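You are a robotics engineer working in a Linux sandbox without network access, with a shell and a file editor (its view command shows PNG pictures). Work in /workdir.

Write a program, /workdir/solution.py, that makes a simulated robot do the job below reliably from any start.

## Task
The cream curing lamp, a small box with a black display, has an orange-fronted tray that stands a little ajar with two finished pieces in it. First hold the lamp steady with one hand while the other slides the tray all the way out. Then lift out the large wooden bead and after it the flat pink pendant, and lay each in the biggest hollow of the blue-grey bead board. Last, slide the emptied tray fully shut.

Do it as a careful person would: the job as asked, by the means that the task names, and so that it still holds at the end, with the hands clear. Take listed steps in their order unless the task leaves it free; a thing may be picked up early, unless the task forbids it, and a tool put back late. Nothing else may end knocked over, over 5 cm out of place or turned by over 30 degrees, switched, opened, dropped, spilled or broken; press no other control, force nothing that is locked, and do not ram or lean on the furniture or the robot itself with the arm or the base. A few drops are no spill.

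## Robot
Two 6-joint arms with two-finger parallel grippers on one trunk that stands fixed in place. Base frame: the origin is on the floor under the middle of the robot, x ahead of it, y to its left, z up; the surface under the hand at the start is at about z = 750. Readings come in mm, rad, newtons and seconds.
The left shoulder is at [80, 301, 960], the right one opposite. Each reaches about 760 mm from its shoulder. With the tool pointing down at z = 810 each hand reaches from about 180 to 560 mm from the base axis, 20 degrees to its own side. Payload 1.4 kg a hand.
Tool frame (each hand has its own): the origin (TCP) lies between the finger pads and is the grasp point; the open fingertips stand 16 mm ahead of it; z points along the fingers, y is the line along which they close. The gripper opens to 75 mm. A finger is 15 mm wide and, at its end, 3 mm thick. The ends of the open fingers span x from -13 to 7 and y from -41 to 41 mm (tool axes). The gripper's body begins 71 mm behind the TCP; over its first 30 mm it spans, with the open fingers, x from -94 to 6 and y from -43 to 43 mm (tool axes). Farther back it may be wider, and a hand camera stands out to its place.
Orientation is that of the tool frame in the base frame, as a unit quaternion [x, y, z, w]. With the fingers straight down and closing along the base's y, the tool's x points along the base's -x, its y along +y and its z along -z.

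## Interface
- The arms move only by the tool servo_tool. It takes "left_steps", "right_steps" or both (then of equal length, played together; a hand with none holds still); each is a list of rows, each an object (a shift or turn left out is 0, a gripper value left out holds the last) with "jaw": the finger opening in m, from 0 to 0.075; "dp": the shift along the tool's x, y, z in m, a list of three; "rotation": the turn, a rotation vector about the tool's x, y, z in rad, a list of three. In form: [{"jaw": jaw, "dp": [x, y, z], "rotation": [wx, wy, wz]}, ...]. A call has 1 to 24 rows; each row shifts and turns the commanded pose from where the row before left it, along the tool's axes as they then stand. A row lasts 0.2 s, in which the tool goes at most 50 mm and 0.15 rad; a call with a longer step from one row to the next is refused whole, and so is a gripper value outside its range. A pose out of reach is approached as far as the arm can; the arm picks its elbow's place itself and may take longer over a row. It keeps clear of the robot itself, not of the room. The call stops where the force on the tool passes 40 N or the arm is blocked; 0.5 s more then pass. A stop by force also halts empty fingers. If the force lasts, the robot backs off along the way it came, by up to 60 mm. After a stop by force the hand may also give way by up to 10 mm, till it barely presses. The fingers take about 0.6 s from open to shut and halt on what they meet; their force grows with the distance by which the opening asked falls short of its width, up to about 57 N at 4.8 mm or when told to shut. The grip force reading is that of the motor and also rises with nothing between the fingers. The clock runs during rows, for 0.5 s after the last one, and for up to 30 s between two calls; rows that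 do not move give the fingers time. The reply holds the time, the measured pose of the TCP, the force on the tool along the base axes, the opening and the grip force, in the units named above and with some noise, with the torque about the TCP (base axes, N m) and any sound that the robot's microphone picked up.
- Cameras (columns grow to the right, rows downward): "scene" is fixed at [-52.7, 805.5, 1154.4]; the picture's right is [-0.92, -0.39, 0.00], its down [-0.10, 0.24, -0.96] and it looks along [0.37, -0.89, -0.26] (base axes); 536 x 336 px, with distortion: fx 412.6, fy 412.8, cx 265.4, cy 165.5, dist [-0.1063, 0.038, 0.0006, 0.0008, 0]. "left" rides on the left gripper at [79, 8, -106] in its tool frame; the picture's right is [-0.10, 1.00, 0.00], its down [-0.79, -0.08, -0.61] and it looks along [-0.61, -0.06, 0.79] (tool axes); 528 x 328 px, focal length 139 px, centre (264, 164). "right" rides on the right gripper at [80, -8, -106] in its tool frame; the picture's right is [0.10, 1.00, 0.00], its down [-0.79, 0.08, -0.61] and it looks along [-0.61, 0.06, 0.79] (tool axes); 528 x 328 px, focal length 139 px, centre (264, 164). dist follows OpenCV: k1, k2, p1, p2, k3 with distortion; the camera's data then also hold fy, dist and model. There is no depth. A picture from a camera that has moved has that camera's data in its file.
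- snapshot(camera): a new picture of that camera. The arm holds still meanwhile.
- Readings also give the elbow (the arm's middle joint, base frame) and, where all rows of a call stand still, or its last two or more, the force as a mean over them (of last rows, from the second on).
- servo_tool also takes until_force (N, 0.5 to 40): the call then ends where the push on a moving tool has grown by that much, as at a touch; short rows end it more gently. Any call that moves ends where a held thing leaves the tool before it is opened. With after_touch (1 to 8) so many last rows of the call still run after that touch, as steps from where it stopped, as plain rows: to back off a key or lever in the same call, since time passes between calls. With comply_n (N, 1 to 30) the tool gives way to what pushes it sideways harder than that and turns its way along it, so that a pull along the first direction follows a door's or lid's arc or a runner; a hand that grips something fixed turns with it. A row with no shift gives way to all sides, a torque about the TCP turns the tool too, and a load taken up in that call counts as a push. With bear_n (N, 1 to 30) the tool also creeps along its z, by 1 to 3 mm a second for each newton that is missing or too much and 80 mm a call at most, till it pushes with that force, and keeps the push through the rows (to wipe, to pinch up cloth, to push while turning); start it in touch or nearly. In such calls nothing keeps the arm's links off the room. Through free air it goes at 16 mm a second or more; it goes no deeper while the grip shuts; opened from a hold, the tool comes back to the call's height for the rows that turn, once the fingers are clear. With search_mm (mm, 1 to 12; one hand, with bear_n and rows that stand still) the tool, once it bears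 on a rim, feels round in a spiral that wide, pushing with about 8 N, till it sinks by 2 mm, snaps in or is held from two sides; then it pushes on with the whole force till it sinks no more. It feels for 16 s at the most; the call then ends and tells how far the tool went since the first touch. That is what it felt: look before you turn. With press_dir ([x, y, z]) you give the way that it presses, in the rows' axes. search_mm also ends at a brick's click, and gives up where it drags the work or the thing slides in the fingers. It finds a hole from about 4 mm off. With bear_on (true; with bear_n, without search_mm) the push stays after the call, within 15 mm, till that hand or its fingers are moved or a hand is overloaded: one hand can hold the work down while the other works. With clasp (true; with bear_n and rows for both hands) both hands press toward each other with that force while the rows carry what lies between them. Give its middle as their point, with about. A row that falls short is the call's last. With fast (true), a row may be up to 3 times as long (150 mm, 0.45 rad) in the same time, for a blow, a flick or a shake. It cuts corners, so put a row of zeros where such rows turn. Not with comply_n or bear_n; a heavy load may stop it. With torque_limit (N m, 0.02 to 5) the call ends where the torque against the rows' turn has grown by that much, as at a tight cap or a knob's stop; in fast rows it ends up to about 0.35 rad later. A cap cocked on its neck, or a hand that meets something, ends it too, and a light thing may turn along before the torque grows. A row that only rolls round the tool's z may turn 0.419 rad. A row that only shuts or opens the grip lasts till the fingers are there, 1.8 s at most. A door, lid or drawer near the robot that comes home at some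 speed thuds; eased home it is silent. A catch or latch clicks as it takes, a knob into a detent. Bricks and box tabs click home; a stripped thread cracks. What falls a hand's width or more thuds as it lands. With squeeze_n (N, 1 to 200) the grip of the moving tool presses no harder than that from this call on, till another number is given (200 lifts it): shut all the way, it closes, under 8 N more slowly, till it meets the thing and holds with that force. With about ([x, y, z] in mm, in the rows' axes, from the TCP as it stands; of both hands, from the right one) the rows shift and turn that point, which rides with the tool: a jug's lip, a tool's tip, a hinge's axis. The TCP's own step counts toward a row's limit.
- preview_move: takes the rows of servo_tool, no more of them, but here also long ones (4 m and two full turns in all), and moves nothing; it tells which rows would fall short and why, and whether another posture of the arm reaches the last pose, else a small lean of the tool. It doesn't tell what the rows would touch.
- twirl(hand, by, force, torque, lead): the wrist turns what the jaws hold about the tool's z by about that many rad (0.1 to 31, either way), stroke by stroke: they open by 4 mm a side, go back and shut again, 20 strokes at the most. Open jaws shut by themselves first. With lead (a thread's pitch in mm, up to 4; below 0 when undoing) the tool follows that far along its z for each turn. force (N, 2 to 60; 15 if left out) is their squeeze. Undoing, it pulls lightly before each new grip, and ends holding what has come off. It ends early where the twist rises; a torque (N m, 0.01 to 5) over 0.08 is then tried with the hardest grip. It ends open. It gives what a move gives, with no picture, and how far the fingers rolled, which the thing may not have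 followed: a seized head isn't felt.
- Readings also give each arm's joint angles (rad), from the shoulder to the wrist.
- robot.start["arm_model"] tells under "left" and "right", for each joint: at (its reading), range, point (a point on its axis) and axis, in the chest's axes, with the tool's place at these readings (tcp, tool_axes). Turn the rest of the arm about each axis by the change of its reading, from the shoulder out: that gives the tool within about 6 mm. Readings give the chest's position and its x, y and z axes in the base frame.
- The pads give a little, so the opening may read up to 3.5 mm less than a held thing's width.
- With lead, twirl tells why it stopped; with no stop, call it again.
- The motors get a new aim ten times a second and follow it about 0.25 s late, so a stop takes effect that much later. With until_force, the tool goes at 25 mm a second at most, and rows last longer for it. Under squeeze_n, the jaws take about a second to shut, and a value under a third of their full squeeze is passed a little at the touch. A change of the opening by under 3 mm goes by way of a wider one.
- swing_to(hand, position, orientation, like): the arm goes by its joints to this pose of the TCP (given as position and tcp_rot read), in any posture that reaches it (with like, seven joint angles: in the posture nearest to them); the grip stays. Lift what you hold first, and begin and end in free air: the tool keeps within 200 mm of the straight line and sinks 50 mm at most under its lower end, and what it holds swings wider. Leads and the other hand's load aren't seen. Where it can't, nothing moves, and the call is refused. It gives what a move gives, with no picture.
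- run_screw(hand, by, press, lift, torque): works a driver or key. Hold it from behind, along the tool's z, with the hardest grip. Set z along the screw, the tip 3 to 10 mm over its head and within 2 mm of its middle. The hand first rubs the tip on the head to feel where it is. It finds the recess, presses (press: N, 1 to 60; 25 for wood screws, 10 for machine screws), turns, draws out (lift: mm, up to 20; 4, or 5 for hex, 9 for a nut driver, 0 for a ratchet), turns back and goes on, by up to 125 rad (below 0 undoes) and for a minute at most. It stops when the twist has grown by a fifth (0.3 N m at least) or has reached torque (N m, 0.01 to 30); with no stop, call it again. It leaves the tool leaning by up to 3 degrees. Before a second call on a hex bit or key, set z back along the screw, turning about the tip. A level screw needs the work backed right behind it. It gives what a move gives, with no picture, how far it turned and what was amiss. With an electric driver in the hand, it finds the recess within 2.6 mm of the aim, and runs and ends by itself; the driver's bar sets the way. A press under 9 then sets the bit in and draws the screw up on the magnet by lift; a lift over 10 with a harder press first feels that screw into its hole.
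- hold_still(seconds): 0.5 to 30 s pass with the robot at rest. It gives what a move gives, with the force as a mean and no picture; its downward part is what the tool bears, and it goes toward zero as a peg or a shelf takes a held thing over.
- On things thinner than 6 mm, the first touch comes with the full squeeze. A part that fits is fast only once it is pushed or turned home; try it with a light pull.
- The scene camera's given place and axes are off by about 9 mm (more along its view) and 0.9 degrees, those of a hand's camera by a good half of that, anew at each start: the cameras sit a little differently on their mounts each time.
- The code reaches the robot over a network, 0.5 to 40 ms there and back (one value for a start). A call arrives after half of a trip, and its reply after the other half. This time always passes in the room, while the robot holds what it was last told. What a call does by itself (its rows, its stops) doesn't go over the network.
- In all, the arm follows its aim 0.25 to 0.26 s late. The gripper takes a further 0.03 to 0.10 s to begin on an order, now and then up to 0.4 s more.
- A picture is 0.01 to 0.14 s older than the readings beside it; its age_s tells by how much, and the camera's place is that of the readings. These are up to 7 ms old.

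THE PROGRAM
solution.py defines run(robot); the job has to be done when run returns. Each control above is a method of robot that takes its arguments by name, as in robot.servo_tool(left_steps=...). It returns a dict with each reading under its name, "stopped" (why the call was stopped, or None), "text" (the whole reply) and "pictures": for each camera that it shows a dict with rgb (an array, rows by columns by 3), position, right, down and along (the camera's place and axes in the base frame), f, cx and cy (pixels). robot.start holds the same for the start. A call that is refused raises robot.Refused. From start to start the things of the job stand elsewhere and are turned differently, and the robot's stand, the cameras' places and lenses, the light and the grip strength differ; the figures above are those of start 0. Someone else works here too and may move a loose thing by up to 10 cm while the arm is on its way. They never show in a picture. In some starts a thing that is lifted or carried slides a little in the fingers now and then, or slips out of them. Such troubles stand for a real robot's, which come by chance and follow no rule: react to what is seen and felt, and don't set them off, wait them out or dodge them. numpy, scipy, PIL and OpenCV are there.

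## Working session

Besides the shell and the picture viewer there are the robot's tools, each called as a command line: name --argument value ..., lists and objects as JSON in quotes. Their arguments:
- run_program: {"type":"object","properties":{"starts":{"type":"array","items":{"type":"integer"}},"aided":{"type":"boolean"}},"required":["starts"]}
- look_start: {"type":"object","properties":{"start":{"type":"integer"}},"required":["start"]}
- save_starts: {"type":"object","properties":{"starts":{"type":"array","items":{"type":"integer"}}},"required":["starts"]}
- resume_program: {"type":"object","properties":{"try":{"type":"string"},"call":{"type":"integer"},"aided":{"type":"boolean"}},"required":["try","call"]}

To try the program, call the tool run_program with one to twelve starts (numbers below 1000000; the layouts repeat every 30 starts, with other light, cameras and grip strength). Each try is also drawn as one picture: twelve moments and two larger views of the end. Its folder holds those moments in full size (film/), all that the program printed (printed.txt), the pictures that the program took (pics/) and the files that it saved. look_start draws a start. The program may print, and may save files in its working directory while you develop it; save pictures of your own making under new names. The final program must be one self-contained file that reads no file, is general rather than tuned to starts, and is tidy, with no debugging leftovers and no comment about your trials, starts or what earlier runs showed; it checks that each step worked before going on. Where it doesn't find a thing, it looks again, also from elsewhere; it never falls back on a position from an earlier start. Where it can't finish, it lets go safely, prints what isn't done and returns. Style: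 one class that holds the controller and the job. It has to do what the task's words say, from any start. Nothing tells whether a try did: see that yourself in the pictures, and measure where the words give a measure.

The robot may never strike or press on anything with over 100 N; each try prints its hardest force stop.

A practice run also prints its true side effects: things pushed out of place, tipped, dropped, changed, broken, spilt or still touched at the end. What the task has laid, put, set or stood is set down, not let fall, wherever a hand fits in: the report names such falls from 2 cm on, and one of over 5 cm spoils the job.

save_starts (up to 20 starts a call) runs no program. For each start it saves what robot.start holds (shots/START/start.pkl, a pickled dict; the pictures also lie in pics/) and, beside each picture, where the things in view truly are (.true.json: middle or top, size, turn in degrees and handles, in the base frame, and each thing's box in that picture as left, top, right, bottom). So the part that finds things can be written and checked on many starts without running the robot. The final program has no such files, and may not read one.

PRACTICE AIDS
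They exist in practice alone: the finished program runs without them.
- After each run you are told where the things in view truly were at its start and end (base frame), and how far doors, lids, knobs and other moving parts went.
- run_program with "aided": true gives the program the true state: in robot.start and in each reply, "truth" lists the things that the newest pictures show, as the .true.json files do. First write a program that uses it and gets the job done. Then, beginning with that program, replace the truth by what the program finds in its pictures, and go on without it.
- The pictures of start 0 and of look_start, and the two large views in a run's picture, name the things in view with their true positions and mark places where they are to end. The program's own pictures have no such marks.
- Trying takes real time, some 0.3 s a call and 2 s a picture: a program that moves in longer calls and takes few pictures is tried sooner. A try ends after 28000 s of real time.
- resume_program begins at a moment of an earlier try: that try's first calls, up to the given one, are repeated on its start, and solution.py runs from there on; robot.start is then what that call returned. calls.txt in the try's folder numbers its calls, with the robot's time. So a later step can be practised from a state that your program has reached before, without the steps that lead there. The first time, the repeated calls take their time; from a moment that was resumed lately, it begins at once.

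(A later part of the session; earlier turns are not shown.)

```bash
cd /workdir && cat src/c_vision.py src/d_est.py
```

```text
# ---------------------------------------------------------------- pictures

def project(picture, points):
    """Pixel indices (column, row) of points given in the camera's axes."""
    xy = points[..., :2] / np.maximum(points[..., 2:], 1.0)
    if picture.get("dist") is not None:
        k1, k2, p1, p2, k3 = picture["dist"]
        x, y = np.moveaxis(xy, -1, 0)
        r2 = np.minimum(x * x + y * y, 1.5)
        tangential = np.stack([2 * p1 * x * y + p2 * (r2 + 2 * x * x), p1 * (r2 + 2 * y * y) + 2 * p2 * x * y], -1)
        xy = xy * (1 + r2 * (k1 + r2 * (k2 + r2 * k3)))[..., None] + tangential
    return xy * [picture["f"], picture.get("fy", picture["f"])] + [picture["cx"] - 0.5, picture["cy"] - 0.5]


def sample(image, pixels):
    """The image at the given pixels, 0 outside it."""
    pixels = np.clip(pixels, -9, 9999).astype(np.float32)
    return cv2.remap(image, pixels[..., 0], pixels[..., 1], cv2.INTER_LINEAR)


def channels(rgb):
    """Images that rise toward the inside of the outlines that are looked for."""
    rgb = rgb.astype(np.float32)
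    grey = rgb.mean(2)
    white = np.percentile(grey, 85)
    return {"dark": -grey / white, "black": -0.4 * np.log(grey / white + 0.03),
            "orange": 0.5 * (rgb[..., 0] - rgb[..., 1]) / (rgb[..., 0] + rgb[..., 1] + 0.3 * white)}


def plan_view(view, plane, radius, cell, image):
    """A picture laid flat on the z = 0 plane of a frame (given in the camera's axes): values, and where valid."""
    steps = np.arange(-(radius // cell), radius // cell + 1) * cell
    grid = np.dstack([*np.meshgrid(steps, steps), np.zeros((len(steps),) * 2)])
    points = carry(plane, grid)
    pixels = project(view.picture, points)
    return sample(image, pixels), (sample(view.free, pixels) > 0.9) & (points[..., 2] > 20), grid


# An outline is an array of rows: point, direction along the edge, direction toward the inside.

def segment(a, b, inward, count):
    a, b = np.array(a, float), np.array(b, float)
    points = np.linspace(a, b, 2 * count + 1)[1::2]
    return np.hstack([points, np.tile(np.r_[(b - a) / np.linalg.norm(b - a), inward], (count, 1))])


def rectangle(x0, x1, y0, y1, z, corner, spacing):
    along_x, along_y = (round((length - 2 * corner) / spacing) for length in (x1 - x0, y1 - y0))
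    return np.vstack([segment((x0 + corner, y, z), (x1 - corner, y, z), (0, side, 0), along_x)
                      for y, side in ((y0, 1), (y1, -1))]
                     + [segment((x, y0 + corner, z), (x, y1 - corner, z), (side, 0, 0), along_y)
                        for x, side in ((x0, 1), (x1, -1))])


def circle(x, y, radius, z, count):
    angles = np.arange(count) * 2 * np.pi / count
    cos, sin, zero = np.cos(angles), np.sin(angles), 0 * angles
    return np.c_[x + radius * cos, y + radius * sin, z + zero, -sin, cos, zero, -cos, -sin, zero]


def silhouette(box, eye, corner, spacing):
    """The long edges of a box that bound it as seen from the eye."""
    edges = []
    facing = np.array([eye < box[0], eye > box[1]])
    for a in np.flatnonzero(box[1] - box[0] > 20):
        b, c = (a + 1) % 3, (a + 2) % 3
        for i, j in np.ndindex(2, 2):
            if facing[i, b] != facing[j, c]:
                ends = box + [[corner], [-corner]]
                ends[:, b], ends[:, c] = box[i, b], box[j, c]
                inward = box.mean(0) - ends.mean(0)
                edges.append(segment(*ends, inward / np.linalg.norm(inward), round(np.ptp(ends[:, a]) / spacing)))
    return np.vstack(edges)


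def finger_outline(jaw):
    z = np.array([14, 5, -5, -15, -25, -35, -45.0])
    outer = np.c_[7 + 0 * z, jaw / 2 + np.array([1.82, 3.95, 5.63, 7.51, 11.69, 15.89, 20.11]), z]
    inner = np.array([[-4.21, 0.14, 12], [-11.57, 0.08, 4], [-20.21, 0.28, -6], [-29.32, 0.97, -16],
                      [-39.03, 1.69, -26]]) + [0, jaw / 2, 0]
    finger = np.vstack([segment(a, b, (0, side, 0), 3)
                        for line, side in ((outer, -1), (inner, 1)) for a, b in zip(line, line[1:])]
                       + [segment((7, jaw / 2 + 0.7, 11.78), (7, jaw / 2 + 1.7, 11.78), (0, 0, -1), 2)])
    return [("dark", np.vstack([finger, finger * np.tile([1, -1, 1], 3)]), 1.0)]


def lamp_outline(eye, fine):
    """Marks on the lamp's top, as (channel, outline, weight)."""
    marks = [("dark" if fine else "black", rectangle(*DISPLAY, LAMP_TOP - 0.25, 2, 3.7), 0.7),
             ("dark", circle(*START_KEY, LAMP_TOP + 1, 16), 1.0),
             ("dark", np.vstack([circle(*screw, LAMP_TOP - 0.3, 8) for screw in SCREWS]), 0.5)]
    return marks + [("dark", rectangle(*DISPLAY_FRAME, LAMP_TOP, 3, 4.2), 1.0)] * fine


def panel_outline(eye, travel):
    edges = silhouette(slid(PANEL, travel), eye, 2, 7)
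    hidden = behind_box(edges[:, :3], eye, LAMP_BODY + [[2], [-2]]) | behind_box(edges[:, :3], eye, slid(PAN, travel))
    return edges[~hidden]


def board_outline(eye, fine):
    box = np.array([[BOARD[0], BOARD[2], 0.0], [BOARD[1], BOARD[3], BOARD_TOP]])
    rims = [rectangle(*hollow, BOARD_TOP, 6, 9) for hollow in [BIG_HOLLOW, *SMALL_HOLLOWS]]
    rims.append(rectangle(-60, 70, *GROOVES[2:], BOARD_TOP, 0, 11)[:24])
    return [("black", silhouette(box, eye, 16, 9), 0.5), ("black", np.vstack(rims), 0.5)]


def edge_profiles(view, frame, channel, outline, offsets):
    """Pixels of an outline, their inward normals, and the channel's slope at offsets along these."""
    pixels, along, inward = (project(view.picture, carry(frame, outline[:, :3] + 0.1 * direction))
                             for direction in (0, outline[:, 3:6], outline[:, 6:9]))
    along = (along - pixels) / (np.linalg.norm(along - pixels, axis=1, keepdims=True) + 1e-12)
    normals = along[:, ::-1] * [-1, 1]
    normals *= np.sign((normals * (inward - pixels)).sum(1, keepdims=True))
    lines = pixels[:, None] + offsets[:, None] * normals[:, None]
    values = np.mean([map_coordinates(view.channels[channel], (lines + k * along[:, None]).T[::-1], order=1,
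                                      mode="nearest").T for k in (-0.8, 0.0, 0.8)], 0)
    return pixels, normals, 2 * gaussian_filter1d(values, 1.0, axis=1, order=1)


def in_view(view, frame, points):
    points = carry(frame, points)
    return (sample(view.free, project(view.picture, points)[None])[0] > 0.9) & (points[:, 2] > 20)


def find_edges(view, frame, channel, outline, reach):
    """The strongest edge within reach of each outline point: its pixel, normal and contrast."""
    offsets = np.arange(-reach - 1.5, reach + 1.51, 0.5)
    pixels, normals, slope = edge_profiles(view, frame, channel, outline, offsets)
    peak = (slope >= np.roll(slope, 1, 1)) & (slope >= np.roll(slope, -1, 1)) & (np.abs(offsets) <= reach)
    score = np.where(peak, slope * np.exp(-0.5 * (offsets / reach) ** 2), 0)
    best = score.argmax(1).clip(1, len(offsets) - 2)
    a, b, c = (slope[np.arange(len(outline)), best + k] for k in (-1, 0, 1))
    shift = offsets[best] + 0.5 * np.clip(0.5 * (a - c) / np.minimum(a - 2 * b + c, -1e-9), -1, 1)
    return pixels + shift[:, None] * normals, normals, np.where(score.max(1) > 0.012, b, 0)


def fit_outline(view, frame, outlines, reaches, spread, travel=None, masked=True):
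    """Refine a thing's pose in the camera's axes (and the tray's travel) till its outlines lie on edges."""
    first, prior = frame, np.diag(1 / np.r_[[spread[0]] * 3, [spread[1]] * 3, 10.0] ** 2)
    for reach in reaches:
        eye = local(frame, (0, 0, 0))
        groups = outlines(eye, reach <= 2)
        sliding = panel_outline(eye, travel) if travel is not None else np.zeros((0, 9))
        groups = groups + [("orange", sliding, 1.0)] * bool(len(sliding))
        found = [find_edges(view, frame, channel, outline, reach) for channel, outline, _ in groups]
        targets, normals, contrast = (np.concatenate(part) for part in zip(*found))
        points = np.vstack([outline[:, :3] for _, outline, _ in groups])
        trust = np.concatenate([np.full(len(outline), weight) for _, outline, weight in groups])
        trust *= in_view(view, frame, points) if masked else 1.0
        slides = np.arange(len(points)) >= len(points) - len(sliding)
        for _ in range(4):
            seen = carry(frame, points)
            miss = ((targets - project(view.picture, seen)) * normals).sum(1)
            depth = np.maximum(seen[:, 2:], 1.0)
            pull = np.c_[normals, -(normals * seen[:, :2] / depth).sum(1)] * view.picture["f"] / depth @ frame[:3, :3]
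            rows = np.c_[pull, np.cross(points, pull), -pull[:, 1] * slides]
            weights = trust * np.minimum(contrast / 0.06, 1) / (1 + (miss / (0.35 * reach)) ** 2) / 0.6 ** 2
            information = rows.T @ (rows * weights[:, None]) + prior
            step = np.linalg.solve(information, rows.T @ (weights * miss) + prior @ np.r_[twist_between(frame, first), 0])
            frame = frame @ from_twist(step)
            if travel is not None:
                travel += step[6]
                points[slides, 1] -= step[6]
    good = trust * ((contrast > 0.02) & (np.abs(miss) < 0.6))
    covariance = np.linalg.inv(information)
    tray_seen = good[slides].sum() >= max(10, 0.5 * trust[slides].sum()) and covariance[6, 6] < 1.5 ** 2
    return SimpleNamespace(frame=frame, covariance=covariance[:6, :6], travel=travel if tray_seen else None,
                           support=good[~slides].sum(), expected=trust[~slides].sum(),
                           quality=good[~slides].sum() / max(trust[~slides].sum(), 1))


def rough_travel(view, frame):
    """The tray's travel at which the orange front fits the picture best."""
    eye, scores = local(frame, (0, 0, 0)), []
    travels = np.arange(-3, TRAY_STROKE + 5, 1.5)
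    for travel in travels:
        outline = panel_outline(eye, travel)
        slope = edge_profiles(view, frame, "orange", outline, np.arange(-2, 2.1, 0.5))[2] if len(outline) else None
        scores.append(0 if slope is None else (slope[:, 2:7].max(1) * in_view(view, frame, outline[:, :3])).sum())
    return travels[np.argmax(scores)]


def pattern(thing, x, y):
    """How dark the top of the lamp or board is at x, y, and how much each place counts."""
    def inside(x0, x1, y0, y1, grow=0.0):
        return (x > x0 - grow) & (x < x1 + grow) & (y > y0 - grow) & (y < y1 + grow)

    if thing == "lamp":
        dark = 0.5 * inside(*DISPLAY_FRAME) + 0.5 * inside(*DISPLAY)
        return dark + 0.8 * (np.hypot(x - START_KEY[0], y - START_KEY[1]) < START_KEY[2]), inside(-68, 68, -54, 50)
    dark = inside(*BOARD) + 0.2 * sum(inside(*part) for part in [BIG_HOLLOW, GROOVES, *SMALL_HOLLOWS])
    return dark, inside(*BOARD, grow=20)


def likeness(view, frame, thing):
    """Correlation of a thing's top with its pattern; for the lamp, the lesser of display and key."""
    top, x, y = (LAMP_TOP, 66, 52) if thing == "lamp" else (BOARD_TOP, 129, 90)
    image, valid, grid = plan_view(view, frame @ pose(z=top), x, 1.5, view.channels["dark" if thing == "lamp" else "black"])
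    dark = pattern(thing, grid[..., 0], grid[..., 1])[0].astype(np.float32)
    valid &= np.abs(grid[..., 1]) < y
    if thing == "board" and valid.any():
        valid &= np.abs(image - np.median(image[valid])) < 0.22

    def blur(values, sigma):
        return cv2.GaussianBlur(values * valid, (0, 0), sigma) / (cv2.GaussianBlur(np.float32(valid), (0, 0), sigma) + 1e-6)

    a, b = (blur(values, 1.2) - blur(values, 12 if thing == "lamp" else 5) for values in (image, dark))
    scores = []
    for part in (grid[..., 0] < 18, grid[..., 0] > 18) if thing == "lamp" else (np.abs(grid[..., 1]) < y,):
        use = part & valid
        shown = use[part & (dark > 0)].mean() > 0.4
        scores.append((a * b)[use].sum() / np.sqrt((a * a)[use].sum() * (b * b)[use].sum() + 1e-9) if shown else 0.0)
    return min(scores)


def match_pattern(view, plane, thing, radius, count):
    """The best few poses (x, y, yaw in the plane) of a thing's pattern, by masked correlation."""
    cell, half = (3.5, 91) if thing == "lamp" else (6.0, 192)
    image, valid, grid = plan_view(view, plane, radius + half, cell, view.channels["dark"])
    valid = valid.astype(np.float32)
    image = cv2.GaussianBlur(image * valid, (0, 0), 0.8) / (cv2.GaussianBlur(valid, (0, 0), 0.8) + 1e-6) + 0.6
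    n = round(half / cell)
    x, y = np.meshgrid(*[np.arange(-n, n + 1) * cell] * 2)
    yaws, scores = np.arange(0, 360, 6) * DEG, []
    for yaw in yaws:
        dark, weight = (part.astype(np.float32) for part in
                        pattern(thing, x * np.cos(yaw) + y * np.sin(yaw), y * np.cos(yaw) - x * np.sin(yaw)))
        dark = cv2.GaussianBlur(dark, (0, 0), 0.9)
        dark -= (dark * weight).sum() / weight.sum()
        size, a, aa, b, bb, ab = (cv2.matchTemplate(valid * image ** i, weight * dark ** j, cv2.TM_CCORR)
                                  for i, j in ((0, 0), (1, 0), (2, 0), (0, 1), (0, 2), (1, 1)))
        size = np.maximum(size, 1)
        spread = (np.maximum(aa - a * a / size, 0) + 0.004 * size) * (weight * dark ** 2).sum()
        scores.append((ab - a * b / size) / np.sqrt(spread) * (np.maximum(bb, 1e-6) / (weight * dark ** 2).sum()) ** -0.25)
    scores, grid, found = np.array(scores), grid[n:-n, n:-n], []
    for _ in range(count):
        k, i, j = np.unravel_index(scores.argmax(), scores.shape)
        if scores[k, i, j] < 0.45:
            break
        found.append(pose(*grid[i, j], yaws[k]))
        near = np.linalg.norm(grid - grid[i, j], axis=-1) < 40
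        scores[(np.abs(wrap(yaws - yaws[k])) < 0.6)[:, None, None] & near] = 0
    return found


class TrayJob:
    """The two-arm controller and the job."""

    def __init__(self, robot):
        self.robot = robot
        self.readings = dict(robot.start)
        self.arms = {hand: arm_model(robot.start, hand) for hand in HANDS}
        self.rng = np.random.default_rng(0)
        self.state = np.zeros(42)
        self.covariance = np.zeros((42, 42))
        self.mounts = {}
        for camera, picture in robot.start["pictures"].items():
            mount = from_axes([picture[key] for key in ("right", "down", "along")], picture["position"])
            spread = np.r_[6, 6, 10, [0.8 * DEG] * 3] if camera == "scene" else np.r_[4, 4, 7, [0.4 * DEG] * 3]
            self.covariance[STATE[camera], STATE[camera]] = np.diag(spread ** 2)
            self.mounts[camera] = mount
        for hand, arm in self.arms.items():
            tool, points, axes = forward(arm, self.joints(hand))
            self.mounts[hand] = np.linalg.solve(tool, self.mounts[hand])
            # The joints' errors turn the tool by some degrees, yet shift it by millimetres only.
            shifts = np.cross(axes, tool[:3, 3] - points) / 7.0
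            block = STATE[hand + " joints"]
            self.covariance[block, block] = np.linalg.inv(shifts @ shifts.T + np.eye(6) / (2 * DEG) ** 2)
        self.found = set()
        self.travel = None
        self.command = dict.fromkeys(HANDS)

    # ------------------------------------------------------------ readings

    def call(self, name, **arguments):
        reply = getattr(self.robot, name)(**arguments)
        self.readings.update(reply)
        return reply

    def joints(self, hand):
        return np.array(self.readings[hand + "_joint angles"])[JOINTS]

    def jaw(self, hand):
        return self.readings[hand + "_gripper_width"]

    def offsets(self, hand):
        return self.state[STATE[hand + " joints"]]

    def angles(self, hand):
        """The true joint angles, as far as they are known."""
        return self.joints(hand) + self.offsets(hand)

    def tool(self, hand):
        return forward(self.arms[hand], self.angles(hand))[0]

    def frame(self, thing):
        return pose(*self.state[STATE[thing]])

    # ------------------------------------------------------------ seeing

    def eye(self, view, state=None):
        """The pose of the camera that took a view."""
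        state = self.state if state is None else state
        mount = self.mounts[view.camera] @ pose(*state[STATE[view.camera]])
        if view.camera == "scene":
            return mount
        return forward(self.arms[view.camera], view.joints + state[STATE[view.camera + " joints"]])[0] @ mount

    def snapshot(self, camera):
        return self.make_view(camera, self.call("snapshot", camera=camera)["pictures"][camera])

    def make_view(self, camera, picture):
        """Prepare a picture: calibrate on the open fingers in it, and mask what the arms hide."""
        view = SimpleNamespace(camera=camera, picture=picture, channels=channels(picture["rgb"]),
                               joints=self.joints(camera) if camera in HANDS else None)
        if camera in HANDS and self.jaw(camera) > 70:
            self.see_fingers(view)
        eye = self.eye(view)
        free = np.pad(np.ones(np.array(picture["rgb"].shape[:2]) - 6, np.float32), 3)
        rows, columns = np.indices(free.shape)
        rays = np.dstack([columns - picture["cx"], rows - picture["cy"], 0 * rows + picture["f"]])
        free[behind_box(carry(eye, 20 * rays), eye[:3, 3], BEAM)] = 0.0
        for hand, arm in self.arms.items():
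            for finger in finger_points(self.jaw(hand)):
                points = local(eye, carry(self.tool(hand), finger))
                if points[:, 2].min() > 15:
                    hull = cv2.convexHull(project(picture, points).round().astype(np.int32))
                    cv2.fillConvexPoly(free, hull, 0.0)
                    cv2.polylines(free, [hull], True, 0.0, 4 if hand == camera else 10)
            centres, radii = arm_spheres(arm, self.angles(hand))
            for centre, radius in zip(local(eye, centres), radii):
                if centre[2] > max(1.3 * radius, 0.4 * np.linalg.norm(centre)):
                    middle = project(picture, centre).round().astype(int).tolist()
                    cv2.circle(free, middle, round(radius * picture["f"] / centre[2]), 0.0, -1)
        view.free = free
        return view

    def see_fingers(self, view):
        """Correct a hand camera's mount by where the open fingers show."""
        def predict(state):
            return np.linalg.inv(self.mounts[view.camera] @ pose(*state[STATE[view.camera]]))

        frame, outline = predict(self.state), finger_outline(self.jaw(view.camera))
        if view.camera not in self.found:
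            shifts = np.mgrid[-15:16:1.5, -15:16:1.5, -24:25:3].reshape(3, -1).T
            normals = edge_profiles(view, frame, "dark", outline[0][1], np.zeros(1))[1]
            pixels = project(view.picture, carry(frame, outline[0][1][:, :3]) + shifts[:, None])
            dark = cv2.GaussianBlur(np.maximum(view.channels["dark"], -0.65), (0, 0), 1)
            contrast = (sample(dark, pixels + 1.5 * normals) - sample(dark, pixels - 1.5 * normals)).mean(1)
            frame = pose(*shifts[contrast.argmax()]) @ frame
        fit = fit_outline(view, frame, lambda eye, fine: outline, (3, 2, 1.5, 1), (8, 1.5 * DEG), masked=False)
        if fit.quality > 0.65:
            self.fuse(view, predict, fit)
            self.found.add(view.camera)

    def innovation(self, view, predict, fit, state):
        """How far the state's prediction lies from a fit, the derivative of that, and its noise."""
        residual = twist_between(fit.frame, predict(state))
        rows = np.array([twist_between(fit.frame, predict(state + step)) - residual for step in 1e-4 * np.eye(42)]).T / 1e-4
        wobble = rows[:, STATE[view.camera]] * np.r_[0.5, 0.5, 0.004 * np.linalg.norm(fit.frame[:3, 3]), [0.15 * DEG] * 3]
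        return residual, rows, fit.covariance + wobble @ wobble.T

    def fuse(self, view, predict, fit):
        """One update of the iterated Kalman filter."""
        state = self.state
        for _ in range(3):
            residual, rows, noise = self.innovation(view, predict, fit, state)
            gain = self.covariance @ rows.T @ np.linalg.inv(rows @ self.covariance @ rows.T + noise)
            state = self.state - gain @ (residual + rows @ (self.state - state))
        keep = np.eye(42) - gain @ rows
        self.state, self.covariance = state, keep @ self.covariance @ keep.T + gain @ noise @ gain.T

    def fit_thing(self, view, thing, frame):
        """Fit the lamp or the board from a first guess of its pose in the camera's axes."""
        spread = (12, 2.5 * DEG)
        if thing == "lamp":
            fit = fit_outline(view, frame, lamp_outline, (5, 3, 2, 1.5), spread)
            if fit.quality > 0.4:
                fit = fit_outline(view, fit.frame, lamp_outline, (2, 1.5, 1), spread, rough_travel(view, fit.frame))
        else:
            fit = fit_outline(view, frame, board_outline, (7, 5, 4, 3, 2, 1.5, 1), spread)
        fit.likeness = likeness(view, fit.frame, thing)
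        quality, support, alike = (0.55, 40, 0.75) if thing == "lamp" else (0.7, 60, 0.35)
        fit.sure = fit.quality > quality and fit.support > support and fit.likeness > alike
        return fit

    def observe(self, view, thing, search=True):
        """Look for the lamp or the board in a view, first where it was; the fit, or None."""
        def predict(state):
            return np.linalg.solve(self.eye(view, state), pose(*state[block]))

        def surprise(fit):
            residual, rows, noise = self.innovation(view, predict, fit, self.state)
            return residual @ np.linalg.solve(rows @ self.covariance @ rows.T + noise, residual)

        block, known, fit = STATE[thing], thing in self.found, None
        self.fits = []  #DEV
        if known:
            self.covariance[block, block] += np.diag(np.r_[0.3, 0.3, 0.1, 0.1 * DEG, 0.03 * DEG, 0.03 * DEG] ** 2)
            fit = self.fit_thing(view, thing, predict(self.state))
            self.fits = [fit]  #DEV
            fit.d2 = surprise(fit)  #DEV
            if fit.quality < 0.7 or fit.support < 22 or surprise(fit) > 25:
                fit = None
        if fit is None and search:
            top = LAMP_TOP if thing == "lamp" else BOARD_TOP
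            centre, radius = (self.state[block][:2], 140.0) if known else ((430.0, 0.0), 480.0)
            plane = np.linalg.solve(self.eye(view), pose(*centre, TABLE + top))
            fits = [self.fit_thing(view, thing, plane @ match @ pose(z=-top))
                    for match in match_pattern(view, plane, thing, radius, 4)]
            self.fits += fits  #DEV
            for f in fits: f.d2 = surprise(f) if known else 0  #DEV
            fit = max((fit for fit in fits if fit.sure), key=lambda fit: fit.support * fit.likeness, default=None)
        self.note(view, thing, fit)  #DEV
        if fit is None:
            return None
        if not known or surprise(fit) > 40:
            seen = self.eye(view) @ fit.frame
            self.state[block] = *seen[:2, 3], TABLE, np.arctan2(seen[1, 0], seen[0, 0]), 0, 0
            self.covariance[block, :] = self.covariance[:, block] = 0
            lift, tilt = (1.5, 1.5 * DEG) if thing == "lamp" else (0.5, 0.2 * DEG)
            self.covariance[block, block] = np.diag(np.r_[60, 60, lift, 0.3, tilt, tilt] ** 2)
        self.fuse(view, predict, fit)
        self.found.add(thing)
        if fit.travel is not None:
            self.travel = fit.travel
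        return fit

    def note(self, view, thing, fit): pass  #DEV
```

```bash
cd /workdir && cat src/e_move.py src/f_tray.py
```

```text
    # ------------------------------------------------------------ moving

    def follow(self, hand, path, jaw=None, press=False):
        """Run through joint angles, leading each joint by the lag that its friction causes."""
        arm, q = self.arms[hand], self.joints(hand)
        if self.command[hand] is None:
            self.take_command(hand)
        reach = np.linalg.norm(self.tool(hand)[:2, 3] - arm.base)
        drag = np.array([0.12, 0.15 + reach / 900, 0.05 + reach / 1300, 0.15, 0.18, 0.22]) * DEG
        lag = np.clip(self.command[hand] - q, -2 * drag, 2 * drag)
        aim, rows = forward(arm, self.command[hand])[0], []
        for target in np.asarray(path) - self.offsets(hand):
            lag = np.clip(lag + 4 * (target - q), np.minimum(-drag, lag), np.maximum(drag, lag))
            q, goal = target, forward(arm, target + lag)[0]
            step = twist_between(aim, goal)
            for left in range(int(max(np.linalg.norm(step[:3]) / 48, np.linalg.norm(step[3:]) / 0.145)) + 1, 0, -1):
                step = twist_between(aim, goal) / left
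                rows.append({"dp": (step[:3] / 1000).tolist(), "rotation": step[3:].tolist()})
                aim = aim @ from_twist(step)
        if jaw is not None:
            rows[0]["jaw"] = jaw / 1000
        self.command[hand] = q + lag
        for first in range(0, len(rows), 24):
            if self.call("servo_tool", **{hand + "_steps": rows[first:first + 24]})["stopped"]:
                self.command[hand] = None
                raise RuntimeError(f"the {hand} hand was stopped: {self.readings['stopped']}")

    def take_command(self, hand):
        """Set the arm's commanded pose, unknown at the start and after a stop, to a known one."""
        q = self.joints(hand)
        here = forward(self.arms[hand], q)[0]
        try:
            self.call("swing_to", hand=hand, position=here[:3, 3].tolist(), like=np.insert(q, 2, 0.0).tolist(),
                      orientation=Rotation.from_matrix(here[:3, :3]).as_quat().tolist())
        except self.robot.Refused as refusal:
            print(f"The {hand} arm goes on from its measured pose: {refusal}")
        self.command[hand] = q

    def miss(self, hand, goal):
        """The way from the fingertips to where the goal has them."""
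        return carry(goal, TIP) - carry(self.tool(hand), TIP)

    def move(self, hand, goal, step=20.0, within=None, jaw=None):
        """Go straight to a pose in rows of the given length; then correct till it is met within so many mm."""
        for _ in range(6 if within else 1):
            here = self.tool(hand)
            way = twist_between(here, goal)
            count = int(max(np.linalg.norm(way[:3]) / step, np.linalg.norm(way[3:]) / 0.1)) + 1
            poses = np.array([here @ from_twist(way * (k + 1) / count) for k in range(count)])
            path, short = inverse(self.arms[hand], poses, np.tile(self.angles(hand), (count, 1)), 0.03)
            if short.max() > 5:
                raise RuntimeError(f"the {hand} hand cannot reach its goal")
            self.follow(hand, path, jaw)
            jaw = None
            if within and np.linalg.norm(self.miss(hand, goal)) < within:
                break

    def rise(self, hand):
        """Draw the hand back along its fingers to the transit height."""
        here = self.tool(hand)
        if carry(here, TIP)[2] < TRANSIT - 8:
            self.move(hand, drawn_back(here, TRANSIT), 14)

    def go(self, hand, goal, jaw=None, step=40.0):
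        """Go by the joints, at transit height or above, to a pose up there."""
        self.rise(hand)
        arm, start = self.arms[hand], self.angles(hand)
        end, short = inverse(arm, goal, margin=0.05)
        if short > 5:
            raise RuntimeError(f"the {hand} hand cannot reach its goal")
        line = np.linspace(start, end, 60)
        tools = forward(arm, line)[0]
        lengths = np.linalg.norm(np.diff(tools[:, :3, 3], axis=0), axis=1).sum(), np.linalg.norm(end - start)
        share = np.linspace(0, 1, int(max(lengths[0] / step, lengths[1] / 0.13)) + 3)[1:, None]
        heights = carry(tools[[0, -1]], TIP)[:, 2]
        other, options = arm_spheres(self.arms[OTHER[hand]], self.angles(OTHER[hand])), []
        for arch, early in ((0, 1), (0, 2), (50, 2), (110, 2), (110, 0.5)):
            path = start + (end - start) * np.c_[np.tile(share, 5), 1 - (1 - share) ** early]
            tools = forward(arm, path)[0]
            height = heights[0] + np.diff(heights) * share[:, 0] + arch * np.sin(np.pi * share[:, 0])
            tools[:, 2, 3] += height - carry(tools, TIP)[:, 2]
            path = inverse(arm, tools, path, 0.04)[0]
            spheres = arm_spheres(arm, path)
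            gap = min(sphere_gap(spheres, other).min(), self.frame_gap(spheres).min() + 15)
            options.append((min(gap, 30), path))
            if gap >= 30:
                break
        self.follow(hand, max(options, key=lambda option: option[0])[1], jaw)
        if np.linalg.norm(self.miss(hand, goal)) > 25:
            self.command[hand] = None
            raise RuntimeError(f"the {hand} hand fell short of its goal")

    def park(self, hand):
        """Tuck the hand in at its own side, high above the table."""
        side = 1 if hand == "left" else -1
        goal = tool_pose(self.arms[hand].base[0] + 190, self.arms[hand].base[1] + 120 * side, TABLE + 230, 0.56 * side, 0.15)
        if np.linalg.norm(self.miss(hand, goal)) > 20:
            self.go(hand, goal, jaw=75)

    def grip(self, hand, jaw, **options):
        self.call("servo_tool", **{hand + "_steps": [{"jaw": jaw / 1000}]}, **options)

    # ------------------------------------------------------------ planning

    def search(self, cost, low, high):
        """The parameters between low and high that cost least, and their cost."""
        low, high = np.array(low, float), np.array(high, float)
        trials = self.rng.uniform(low, high, (500, len(low)))
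        costs = cost(*trials.T)
        for spread in (0.15, 0.08, 0.04, 0.02):
            best = np.argsort(costs)[:10]
            more = np.repeat(trials[best], 12, 0)
            more = np.clip(more + spread * (high - low) * self.rng.normal(size=more.shape), low, high)
            trials, costs = np.r_[trials[best], more], np.r_[costs[best], cost(*more.T)]
        return trials[costs.argmin()], costs.min()

    def frame_gap(self, spheres):
        """Least distance of the hand from the robot's own beam and post."""
        count = len(HAND_SPHERES)
        return np.min([box_distance(spheres[0][..., :count, :], box) - spheres[1][:count] for box in (BEAM, POST)], (0, -1))

    def lamp_gap(self, points, radii, travel):
        """Least distance of spheres from the lamp's body, and from the tray's front."""
        points = local(self.frame("lamp"), points)
        front = np.minimum(box_distance(points, slid(PANEL, travel)), box_distance(points, slid(KNOB, travel), 5))
        return (box_distance(points, LAMP_BODY, 6) - radii).min(-1), (front - radii).min(-1)

    def strain(self, hand, goal, travel=None, other=None):
        """Cost of tool poses for reach and for the room round the hand's body and camera."""
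        q, short = inverse(self.arms[hand], goal, margin=0.09)
        spheres = arm_spheres(self.arms[hand], q)
        cost = np.where(short > 0.5, COST_LIMIT + short, 0) + 5 * np.maximum(0.9 - q[..., 2], 0) ** 2
        cost += crowding(self.frame_gap(spheres), 25)
        cost += 0.3 * crowding((spheres[0][..., 2] - spheres[1]).min(-1) - TABLE, 70)
        if "lamp" in self.found and travel is not None:
            cost += crowding(np.minimum(*self.lamp_gap(*spheres, travel)), 12)
        if other is not None:
            cost += crowding(sphere_gap(spheres, other) + 5, 50)
        return cost

    def look_at(self, hand, point, distance, avoid=()):
        """Take a picture of a point from about that distance, from as steeply above as the arm allows."""
        mount, here = self.mounts[hand], self.tool(hand)

        def goal(x, y, z, yaw, lean):
            return tool_pose(point[0] + x, point[1] + y, z, yaw, lean)

        def cost(*v):
            tool = goal(*v)
            eye = tool @ mount
            ray = point - eye[:, :3, 3]
            right, down, ahead = np.einsum("ni,nij->jn", ray, eye[:, :3, :3])
            length = np.linalg.norm(ray, axis=1)
            total = 25 * (np.arctan2(down, ahead) + 0.47) ** 2 + 6 * np.arctan2(right, ahead) ** 2
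            total += 12 * np.log(length / distance) ** 2 + 3 * np.arccos(-ray[:, 2] / length) ** 2
            total += 0.1 * (3 - np.einsum("nij,ij->n", tool[:, :3, :3], here[:3, :3]))
            for earlier in avoid:
                total += 4 * np.exp(-((eye[:, :3, 3] - earlier) ** 2).sum(1) / 90 ** 2)
            return total + self.strain(hand, tool)

        self.park(OTHER[hand])
        best = self.search(cost, (-260, -260, TRANSIT, -np.pi, -0.15), (160, 260, TABLE + 300, np.pi, 0.6))[0]
        self.go(hand, goal(*best), jaw=75)
        return self.snapshot(hand)

    # ------------------------------------------------------------ finding the lamp and the board

    def inspect(self, hand, thing):
        """Measure the lamp or the board with one hand's camera, from elsewhere if need be."""
        eyes = []
        for distance in (215, 290, 360):
            middle = (0, -20 - 0.3 * (self.travel or 0), LAMP_TOP) if thing == "lamp" else (0, 15, BOARD_TOP)
            view = self.look_at(hand, carry(self.frame(thing), middle), distance + 40 * (thing == "board"), eyes)
            fit = self.observe(view, thing)
            if fit and fit.sure:
                return view
            eyes.append(self.eye(view)[:3, 3])
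        self.found.discard(thing)
        self.survey(thing)
        return None

    def survey(self, thing):
        """Search the table for the lamp or the board."""
        spots = [("left", 430, 100), ("right", 450, -160), ("right", 300, -350), ("left", 560, 180), ("right", 560, -20),
                 ("left", 300, 330), ("right", 500, -380), ("left", 300, 0)]
        for hand, x, y in spots[thing == "board":] + spots[:thing == "board"]:
            if thing in self.found:
                return
            self.observe(self.look_at(hand, np.array([x, y, TABLE]), 380), thing)
        if thing not in self.found:
            raise RuntimeError(f"the {thing} was not found")

    def find_things(self):
        views = [self.make_view(camera, picture) for camera, picture in self.robot.start["pictures"].items()]
        for thing in ("lamp", "board"):
            for view in views:
                self.observe(view, thing)
        self.survey("board")
        self.inspect("right", "board")
        self.survey("lamp")
        for hand in ("right", "left"):
            self.inspect(hand, "lamp")

    def read_travel(self, *hands):
        """How far the tray stands out, by the first picture that shows it; None if none does."""
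        for camera in hands:
            fit = self.observe(self.snapshot(camera), "lamp")
            if fit and fit.travel is not None:
                return fit.travel
        return None

    # ------------------------------------------------------------ the tray

    def hook_poses(self, v, travel):
        """Poses in which one finger dips in behind the tray's front, and has drawn it all the way out."""
        x, gap, yaw, lean, tilt, swing = v
        point = (TIP[0], np.sign(np.cos(yaw)) * HOOK_JAW / 2, TIP[2])
        point = np.broadcast_arrays(*point)
        inside = tool_pose(x, PANEL[1, 1] - travel + gap, 47, yaw, lean, tilt, point)
        outside = tool_pose(x, PANEL[1, 1] - TRAY_STROKE, 47, yaw, lean, tilt + swing, point)
        # A tilted finger meets the front's top edge before its tip does.
        outside[..., 1, 3] += np.maximum(0, 10 * outside[..., 1, 2] / -outside[..., 2, 2])
        return self.frame("lamp") @ inside, self.frame("lamp") @ outside

    def plan_opening(self):
        """Choose the hand that pulls, its hook, and where and how the other presses on the lamp."""
        lamp, travel, plans = self.frame("lamp"), self.travel, []
        fingers = finger_points(HOOK_JAW).reshape(-1, 3)

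        def hook_cost(*v):
            inside, outside = self.hook_poses(v, travel)
            cost = 0.5 * (v[0] / 40) ** 2 + 4 * (v[2] - heading) ** 2 + 2 * v[3] ** 2 + 6 * v[4] ** 2 + 3 * v[5] ** 2
            gap = np.min([self.lamp_gap(carry(inside @ pose(z=-back), fingers), 0, travel) for back in (0, 8, 25)], (0, 1))
            cost += crowding(gap, 5) + 0.1 * crowding(gap, 8)
            return cost + np.max([self.strain(puller, inside, travel), self.strain(puller, outside, TRAY_STROKE),
                                  *(self.strain(puller, drawn_back(end, TRANSIT)) for end in (inside, outside))], 0)

        def hold_cost(x, y, yaw, lean, tilt):
            hold = lamp @ tool_pose(x, y, LAMP_TOP + TIP_RADIUS, yaw, lean, tilt)
            cost = (x ** 2 + (y - 20) ** 2) / 50 ** 2 + 5 * slant(hold) ** 2
            cost += crowding(np.hypot(x - START_KEY[0], y - START_KEY[1]) - 20, 20)
            return cost + np.maximum(self.strain(OTHER[puller], hold, travel, swept),
                                     self.strain(OTHER[puller], drawn_back(hold, TRANSIT + 10), None, swept))

        for puller in HANDS:
            for heading in (0, np.pi):
                hook, cost = self.search(hook_cost, (-42, 2, heading - 0.4, -0.2, -0.3, -0.3),
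                                         (42, max(min(travel - 4, 14), 3), heading + 0.4, 0.55, 0.3, 0.3))
                if cost < COST_LIMIT:
                    ends = np.array(self.hook_poses(hook, travel))
                    q = inverse(self.arms[puller], np.r_[ends, drawn_back(ends, TRANSIT)])[0]
                    centres, radii = arm_spheres(self.arms[puller], q)
                    swept = centres.reshape(-1, 3), np.tile(radii, 4)
                    hold, more = self.search(hold_cost, (-58, -8, -np.pi, -0.3, -0.55), (58, 43, np.pi, 0.6, 0.55))
                    plans.append(SimpleNamespace(cost=cost + more, puller=puller, holder=OTHER[puller], hook=hook,
                                                 hold=tool_pose(*hold[:2], LAMP_TOP + TIP_RADIUS, *hold[2:])))
        if not plans:
            raise RuntimeError("the tray is out of reach")
        return min(plans, key=lambda plan: plan.cost)

    def lamp_stays(self, hand):
        """Check by a new picture that the lamp still stands where the plan has it."""
        marks = np.array([[-60, 0, 0], [60, 0, 0]])
        before = carry(self.frame("lamp"), marks)
        if not any(self.observe(self.snapshot(camera), "lamp") for camera in (hand, "scene", OTHER[hand])):
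            raise RuntimeError("the lamp is not to be seen where it was")
        if np.linalg.norm(carry(self.frame("lamp"), marks) - before, axis=1).max() > 15:
            raise RuntimeError("the lamp has been moved")

    def hold_lamp(self, hand, hold):
        """Press the shut fingertips on the lamp's top."""
        self.go(hand, drawn_back(self.frame("lamp") @ hold, TRANSIT + 10), jaw=75)
        self.lamp_stays(hand)
        goal = self.frame("lamp") @ hold
        self.move(hand, pose(z=8) @ goal, 10, within=3, jaw=0)
        self.move(hand, pose(z=-12) @ goal, 4)
        self.note2('hold', hand, goal)  #DEV
        if abs(self.miss(hand, goal)[2]) > 6:
            raise RuntimeError("the hand does not rest on the lamp")

    def push_on(self, hand, goal, way, beyond):
        """Slide the tray to where the goal has the fingers, and lean on its stop by aiming beyond."""
        self.move(hand, goal, 5)
        self.note2('slid', hand, goal)  #DEV
        self.move(hand, pose(*(way * beyond)) @ goal, 2.5)
        self.note2('leaned', hand, goal)  #DEV

    def open_tray(self):
        if self.travel is None:
            raise RuntimeError("the tray's front was not seen")
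        plan = self.plan_opening()
        self.say('plan', plan.cost, plan.puller, plan.hook, plan.hold[:3, 3], slant(plan.hold))  #DEV
        hand = plan.puller
        self.park(hand)
        self.hold_lamp(plan.holder, plan.hold)
        self.go(hand, drawn_back(self.hook_poses(plan.hook, self.travel)[0], TRANSIT), jaw=HOOK_JAW)
        self.lamp_stays(hand)
        inside = self.hook_poses(plan.hook, self.travel)[0]
        self.move(hand, inside @ pose(z=-24), 12)
        self.observe(self.snapshot(hand), "lamp", search=False)
        inside, outside = self.hook_poses(plan.hook, self.travel)
        self.move(hand, inside @ pose(z=-20), 8, within=2)
        self.move(hand, inside, 5)
        self.note2('hook', hand, inside)  #DEV
        if np.linalg.norm(self.miss(hand, inside)) > 7:
            raise RuntimeError("the finger did not get in behind the tray's front")
        way = -self.frame("lamp")[:3, 1]
        for beyond in (4, 10, 18):
            self.push_on(hand, outside, way, beyond)
            self.travel = TRAY_STROKE + min(-self.miss(hand, outside) @ way, 0)
            travel = self.read_travel(hand) or self.travel
            self.say('travel', travel)  #DEV
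            if travel > TRAY_STROKE - 1.5:
                break
        self.move(hand, pose(*(-6 * way)) @ outside, 3)
        self.rise(hand)
        self.move(plan.holder, pose(z=10) @ self.frame("lamp") @ plan.hold, 4)
        self.rise(plan.holder)
        self.park(plan.holder)
        if travel < TRAY_STROKE - 3:
            raise RuntimeError("the tray did not come all the way out")

    def push_pose(self, x, z, yaw, lean, tilt, travel):
        """The shut fingers against the outside of the tray's front, in the lamp's frame."""
        tool = tool_pose(x, 0, z, yaw, lean, tilt)
        points = carry(tool, finger_points(0, 30).reshape(-1, 3))
        tool[..., 1, 3] += PANEL[0, 1] - travel - np.where(points[..., 2] < PANEL[1, 2] + 1, points[..., 1], -99).max(-1)
        return tool

    def plan_shutting(self):
        lamp, travel, plans = self.frame("lamp"), self.travel, []
        fingers = finger_points(0).reshape(-1, 3)

        def ends(x, z, yaw, lean, tilt, more_lean, more_tilt):
            return self.push_pose(x, z, yaw, lean + more_lean, tilt + more_tilt, travel), self.push_pose(x, z, yaw, lean, tilt, 0)

        def cost(*v):
            out, shut = ends(*v)
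            total = (v[0] / 60) ** 2 + 2 * slant(shut) ** 2 + 3 * (v[5] ** 2 + v[6] ** 2) + ((v[1] - 38) / 15) ** 2
            points = carry(shut, fingers)
            total += crowding(box_distance(points[:, fingers[:, 2] < -8], LAMP_BODY + [[0, 0, 62], [0, 0, 0]], 6).min(1), 7)
            for tool, at in ((out, travel), (shut, 0)):
                total += crowding(box_distance(carry(tool, fingers), slid(KNOB, at)).min(1), 6)
            above = drawn_back(pose(*(-14 * lamp[:3, 1])) @ lamp @ out, TRANSIT)
            total += crowding(np.min([self.lamp_gap(carry(above @ pose(z=z), fingers), 0, travel)[1] for z in (40, 55)], 0), 8)
            return total + np.max([self.strain(hand, pose(*(-14 * lamp[:3, 1])) @ lamp @ out, travel), self.strain(hand, above),
                                   self.strain(hand, lamp @ shut, 0), self.strain(hand, drawn_back(lamp @ shut, TRANSIT))], 0)

        for hand in HANDS:
            v, total = self.search(cost, (-48, 30, -np.pi, -0.25, -0.45, -0.3, -0.3), (48, 46, np.pi, 0.5, 0.45, 0.3, 0.3))
            plans.append((total, hand, *ends(*v)))
            self.say('shut plan', total, hand, v)  #DEV
        return min(plans, key=lambda plan: plan[0])

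    def shut_tray(self):
        cost, hand, out, shut = self.plan_shutting()
        self.park(OTHER[hand])
        clear = pose(y=-14)
        self.go(hand, drawn_back(self.frame("lamp") @ clear @ out, TRANSIT), jaw=75)
        self.lamp_stays(hand)
        lamp = self.frame("lamp")
        self.move(hand, lamp @ clear @ out @ pose(z=-30), 12, within=4, jaw=0)
        self.move(hand, lamp @ clear @ out, 8)
        for beyond in (4, 10, 18):
            self.push_on(hand, lamp @ shut, lamp[:3, 1], beyond)
            travel = self.read_travel(hand)
            self.say('travel', travel)  #DEV
            if travel is None or travel < 1:
                break
        self.move(hand, lamp @ clear @ shut, 5)
        self.inspect(hand, "lamp")
        if self.travel > 2:
            raise RuntimeError("the tray is not fully shut")

    def note2(self, *a): pass  #DEV
    def say(self, *a): pass  #DEV
```

```bash
cd /workdir && cat offline.py t5.py mont.py && ls runs/ runs/009_start0 && cat runs/009_start0/printed.txt | cut -c1-260
```

```text
import sys,pickle,glob,os,time,json
import numpy as np, cv2
from types import SimpleNamespace
from mont import mont
np.set_printoptions(suppress=True,precision=1,linewidth=220)
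src=''.join(open(f).read() for f in sorted(glob.glob('/workdir/src/[a-y]_*.py')))
open('/tmp/job_all.py','w').write(src); sys.path.insert(0,'/tmp')
from job_all import *
import job_all
def tr(T,n): return [t for t in T if t['name']==n][0]
def true_frames(T):
    out={}
    for k,n in(('lamp','uv resin lamp'),('board','near bead board')):
        t=[t for t in T if t['name']==n]
        if t: out[k]=pose(*t[0]['centre'][:2],750,t[0]['yaw']*DEG)
    return out
def err(J,k,F):
    v=J.state[STATE[k]]; return np.r_[v[:3]-F[k][:3,3],wrap(v[3]-np.arctan2(F[k][1,0],F[k][0,0]))/DEG,v[4:]/DEG]
def draw(view,fits,s=2):
    im=view.picture['rgb'].copy(); im[view.free<.5]=(im[view.free<.5]*.6+[60,0,0]).astype(np.uint8)
    im=cv2.resize(im,None,fx=s,fy=s,interpolation=cv2.INTER_CUBIC)
    for thing,f in fits:
        eye=local(f.frame,(0,0,0)); O=[o for _,o,_ in (lamp_outline if thing=='lamp' else board_outline)(eye,True)]
        if f.travel is not None: O.append(panel_outline(eye,f.travel))
        for x in (project(view.picture,carry(f.frame,np.vstack(O)[:,:3]))+.5)*s:
            if abs(x).max()<5000: cv2.circle(im,(int(x[0]),int(x[1])),1,(0,255,0),-1)
    return im
def replay(run):
    log=pickle.load(open(f'/workdir/runs/{run}/log.pkl','rb'))
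    J=TrayJob(SimpleNamespace(start=log[0][2]))
    for i,(n,k,r) in enumerate(log):
        J.readings.update(r)
        for c,p in r.get('pictures',{}).items(): yield J,i,J.make_view(c,p),r
from offline import *
from cam import load
np.set_printoptions(precision=2)
def setup(s):
    d,T=load(s); F=true_frames(T); J=TrayJob(SimpleNamespace(start=d))
    for k in F: J.state[STATE[k]][:4]=*F[k][:3,3],np.arctan2(F[k][1,0],F[k][0,0]); J.found.add(k)
    if 'board' not in F:
        w=tr(T,'near bead board big well'); f=pose(*w['top'][:2],750,w['yaw']*DEG)@pose(y=-44.8); J.state[STATE['board']][:4]=*f[:3,3],w['yaw']*DEG; J.found.add('board')
    J.travel=tr(T,'uv lamp tray')['now']; return J,T
if __name__=='__main__':
  for s in map(int,sys.argv[1:]):
    J,T=setup(s); t=time.time()
    p=J.plan_opening(); t1=time.time(); J.travel=95; c=J.plan_shutting()
    print(s,'%.1f'%p.cost,p.puller,p.hook,carry(p.hold,TIP)[:2].round(),round(slant(p.hold)/DEG),'| shut %.1f'%c[0],c[1],carry(c[3],TIP).round(),round(slant(c[2])/DEG),round(slant(c[3])/DEG),'t %.1f %.1f'%(t1-t,time.time()-t1))
import sys,numpy as np
from PIL import Image, ImageDraw
def mont(files,out,cols=3,scale=1.0,crop=None):
    ims=[]
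    for f in files:
        im=Image.open(f).convert('RGB') if isinstance(f,str) else Image.fromarray(f)
        if crop: im=im.crop(crop)
        im=im.resize((int(im.width*scale),int(im.height*scale)),Image.BICUBIC)
        if isinstance(f,str): ImageDraw.Draw(im).text((2,2),f[-34:],fill=(255,255,0))
        ims.append(im)
    w=max(i.width for i in ims);h=max(i.height for i in ims)
    rows=(len(ims)+cols-1)//cols
    M=Image.new('RGB',(w*cols,h*rows))
    for k,i in enumerate(ims): M.paste(i,((k%cols)*w,(k//cols)*h))
    M.save(out)
if __name__=='__main__':
    mont(sys.argv[4:],sys.argv[1],int(sys.argv[2]),float(sys.argv[3]))
runs/:
003_start0
004_start0
005_start27
006_start15
006_start2
006_start20
006_start4
006_start6
006_start9
007_start12
008_start2
009_start0
009_start12
009_start27

runs/009_start0:
calls.txt
film
film.png
log.pkl
pics
printed.txt
solution.py
[0 t0] see scene lamp OK 0.70/61/0.86/d0 trav 20.8 20.0
[1 t0] see right lamp OK 0.18/15/-0.08/d10 0.66/52/0.95/d8 trav 20.7 20.0
[2 t0] see left lamp OK 0.76/39/0.00/d6 trav 20.5 20.0
[3 t0] see scene board -- 0.27/20/0.05/d0 trav None 20.0
[4 t0] see right board -- 0.34/18/0.13/d0 trav None 20.0
[5 t0] see left board -- 0.62/13/0.00/d0 trav None 20.0
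[11 t8] see right board OK 0.88/86/0.50/d0 trav None 20.0
[14 t11] see right board OK 0.93/86/0.60/d9 trav None 20.0
[18 t20] see right lamp OK 0.89/79/0.78/d3 trav 20.3 20.0
[22 t28] see left lamp OK 0.95/84/0.91/d8 trav 20.1 20.0
[23 t28] lamp [418.8 204.4 748.7] [-104.3    0.1    0.4] board [551.4 -99.  750.2] [-108.4   -0.     0.1]
[23 t28] plan 1.3 right [18.8  7.8  3.1  0.4 -0.1  0. ] [-30.9  31.   94.7] 0.2
[25 t32] see left lamp OK 0.91/79/0.67/d6 trav 19.6 20.0
[28 t35] hold left miss(lamp axes) [-0.6  2.   1.7] F [-0.7  3.8  7.1] slant 11.4 w 0.0
[31 t40] see right lamp OK 0.94/61/0.91/d0 trav 20.6 20.0
[34 t42] see right lamp OK 0.80/38/0.85/d1 trav 21.0 20.0
[38 t45] hook right miss(lamp axes) [0.5 0.3 1. ] F [10.  -2.6  0.4] slant 25.4 w 40.0
[40 t49] slid right miss(lamp axes) [-0.6 -4.8  2.3] F [-7.6  2.2 -1.6] slant 25.3 w 40.0
[42 t50] leaned right miss(lamp axes) [-1.5  0.5 -0.2] F [ 2.9  1.2 -0.9] slant 25.3 w 40.0
[44 t50] see right lamp OK 0.57/46/0.77/d3 0.61/49/0.78/d14 trav None 95.0
[45 t50] travel 95.0
[53 t67] see left lamp OK 0.97/76/0.92/d4 trav 96.0 95.0
[56 t69] see left lamp OK 0.94/67/0.00/d4 trav 95.5 95.0
[60 t76] see right lamp OK 0.87/74/0.92/d4 trav 95.3 95.0
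[63 t77] see right lamp OK 0.89/75/0.90/d7 trav 95.9 95.0
[65 t77] shut plan 0.5 left [-23.6  37.2  -3.1   0.2  -0.3   0.1   0. ]
[65 t77] shut plan 1.0 right [31.  37.2 -2.9  0.3 -0.4  0.3  0.2]
[68 t87] see left lamp OK 0.59/52/0.92/d8 0.58/51/0.92/d8 trav 97.9 95.0
  !! 70 servo_tool None ["left hand out of reach, approached as far as the arm can: row 3 (row 3: the arm would meet the robot's body; short by 9.0 mm and 0.0 rad)", "left joints allow a turn about the tool's z of: [1.222, -0.349]"]
[78 t103] slid left miss(lamp axes) [-12.  13. -25.] F [ 1.1 -2.9  0.4] slant 22.2 w 0.0
[80 t106] leaned left miss(lamp axes) [-12.4   9.5 -24.1] F [ 0.9 -4.8  1.8] slant 22.2 w 0.0
[82 t106] see left lamp OK 0.86/70/0.89/d8 trav 96.1 95.0
[83 t106] travel 96.1
[84 t108] slid left miss(lamp axes) [-11.7  13.1 -25.8] F [ 2.2 -0.2  2.8] slant 22.2 w 0.0
[86 t111] leaned left miss(lamp axes) [-11.   -0.1 -25.8] F [ 0.9 -1.   2.1] slant 22.2 w 0.0
[88 t111] see left lamp OK 0.87/65/0.89/d3 trav 96.5 95.0
[89 t111] travel 96.5
[90 t113] slid left miss(lamp axes) [-14.9  10.7 -26.3] F [1.3 0.1 2.3] slant 22.2 w 0.0
[92 t117] leaned left miss(lamp axes) [-12.   -4.8 -22.8] F [ 1.6 -2.7  2.4] slant 22.2 w 0.0
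[94 t117] see left lamp OK 0.82/55/0.89/d2 trav 96.2 95.0
[95 t117] travel 96.2
Traceback (most recent call last):
  File "solution.py", line 1058, in run
    try: dev_main(J)
         ~~~~~~~~^^^
  File "solution.py", line 1068, in dev_main
    J.shut_tray()
    ~~~~~~~~~~~^^
  File "solution.py", line 1023, in shut_tray
    self.inspect(hand, "lamp")
    ~~~~~~~~~~~~^^^^^^^^^^^^^^
  File "solution.py", line 825, in inspect
    view = self.look_at(hand, carry(self.frame(thing), middle), distance + 40 * (thing == "board"), eyes)
  File "solution.py", line 815, in look_at
    self.go(hand, goal(*best), jaw=75)
    ~~~~~~~^^^^^^^^^^^^^^^^^^^^^^^^^^^
  File "solution.py", line 743, in go
    raise RuntimeError(f"the {hand} hand fell short of its goal")
RuntimeError: the left hand fell short of its goal
```

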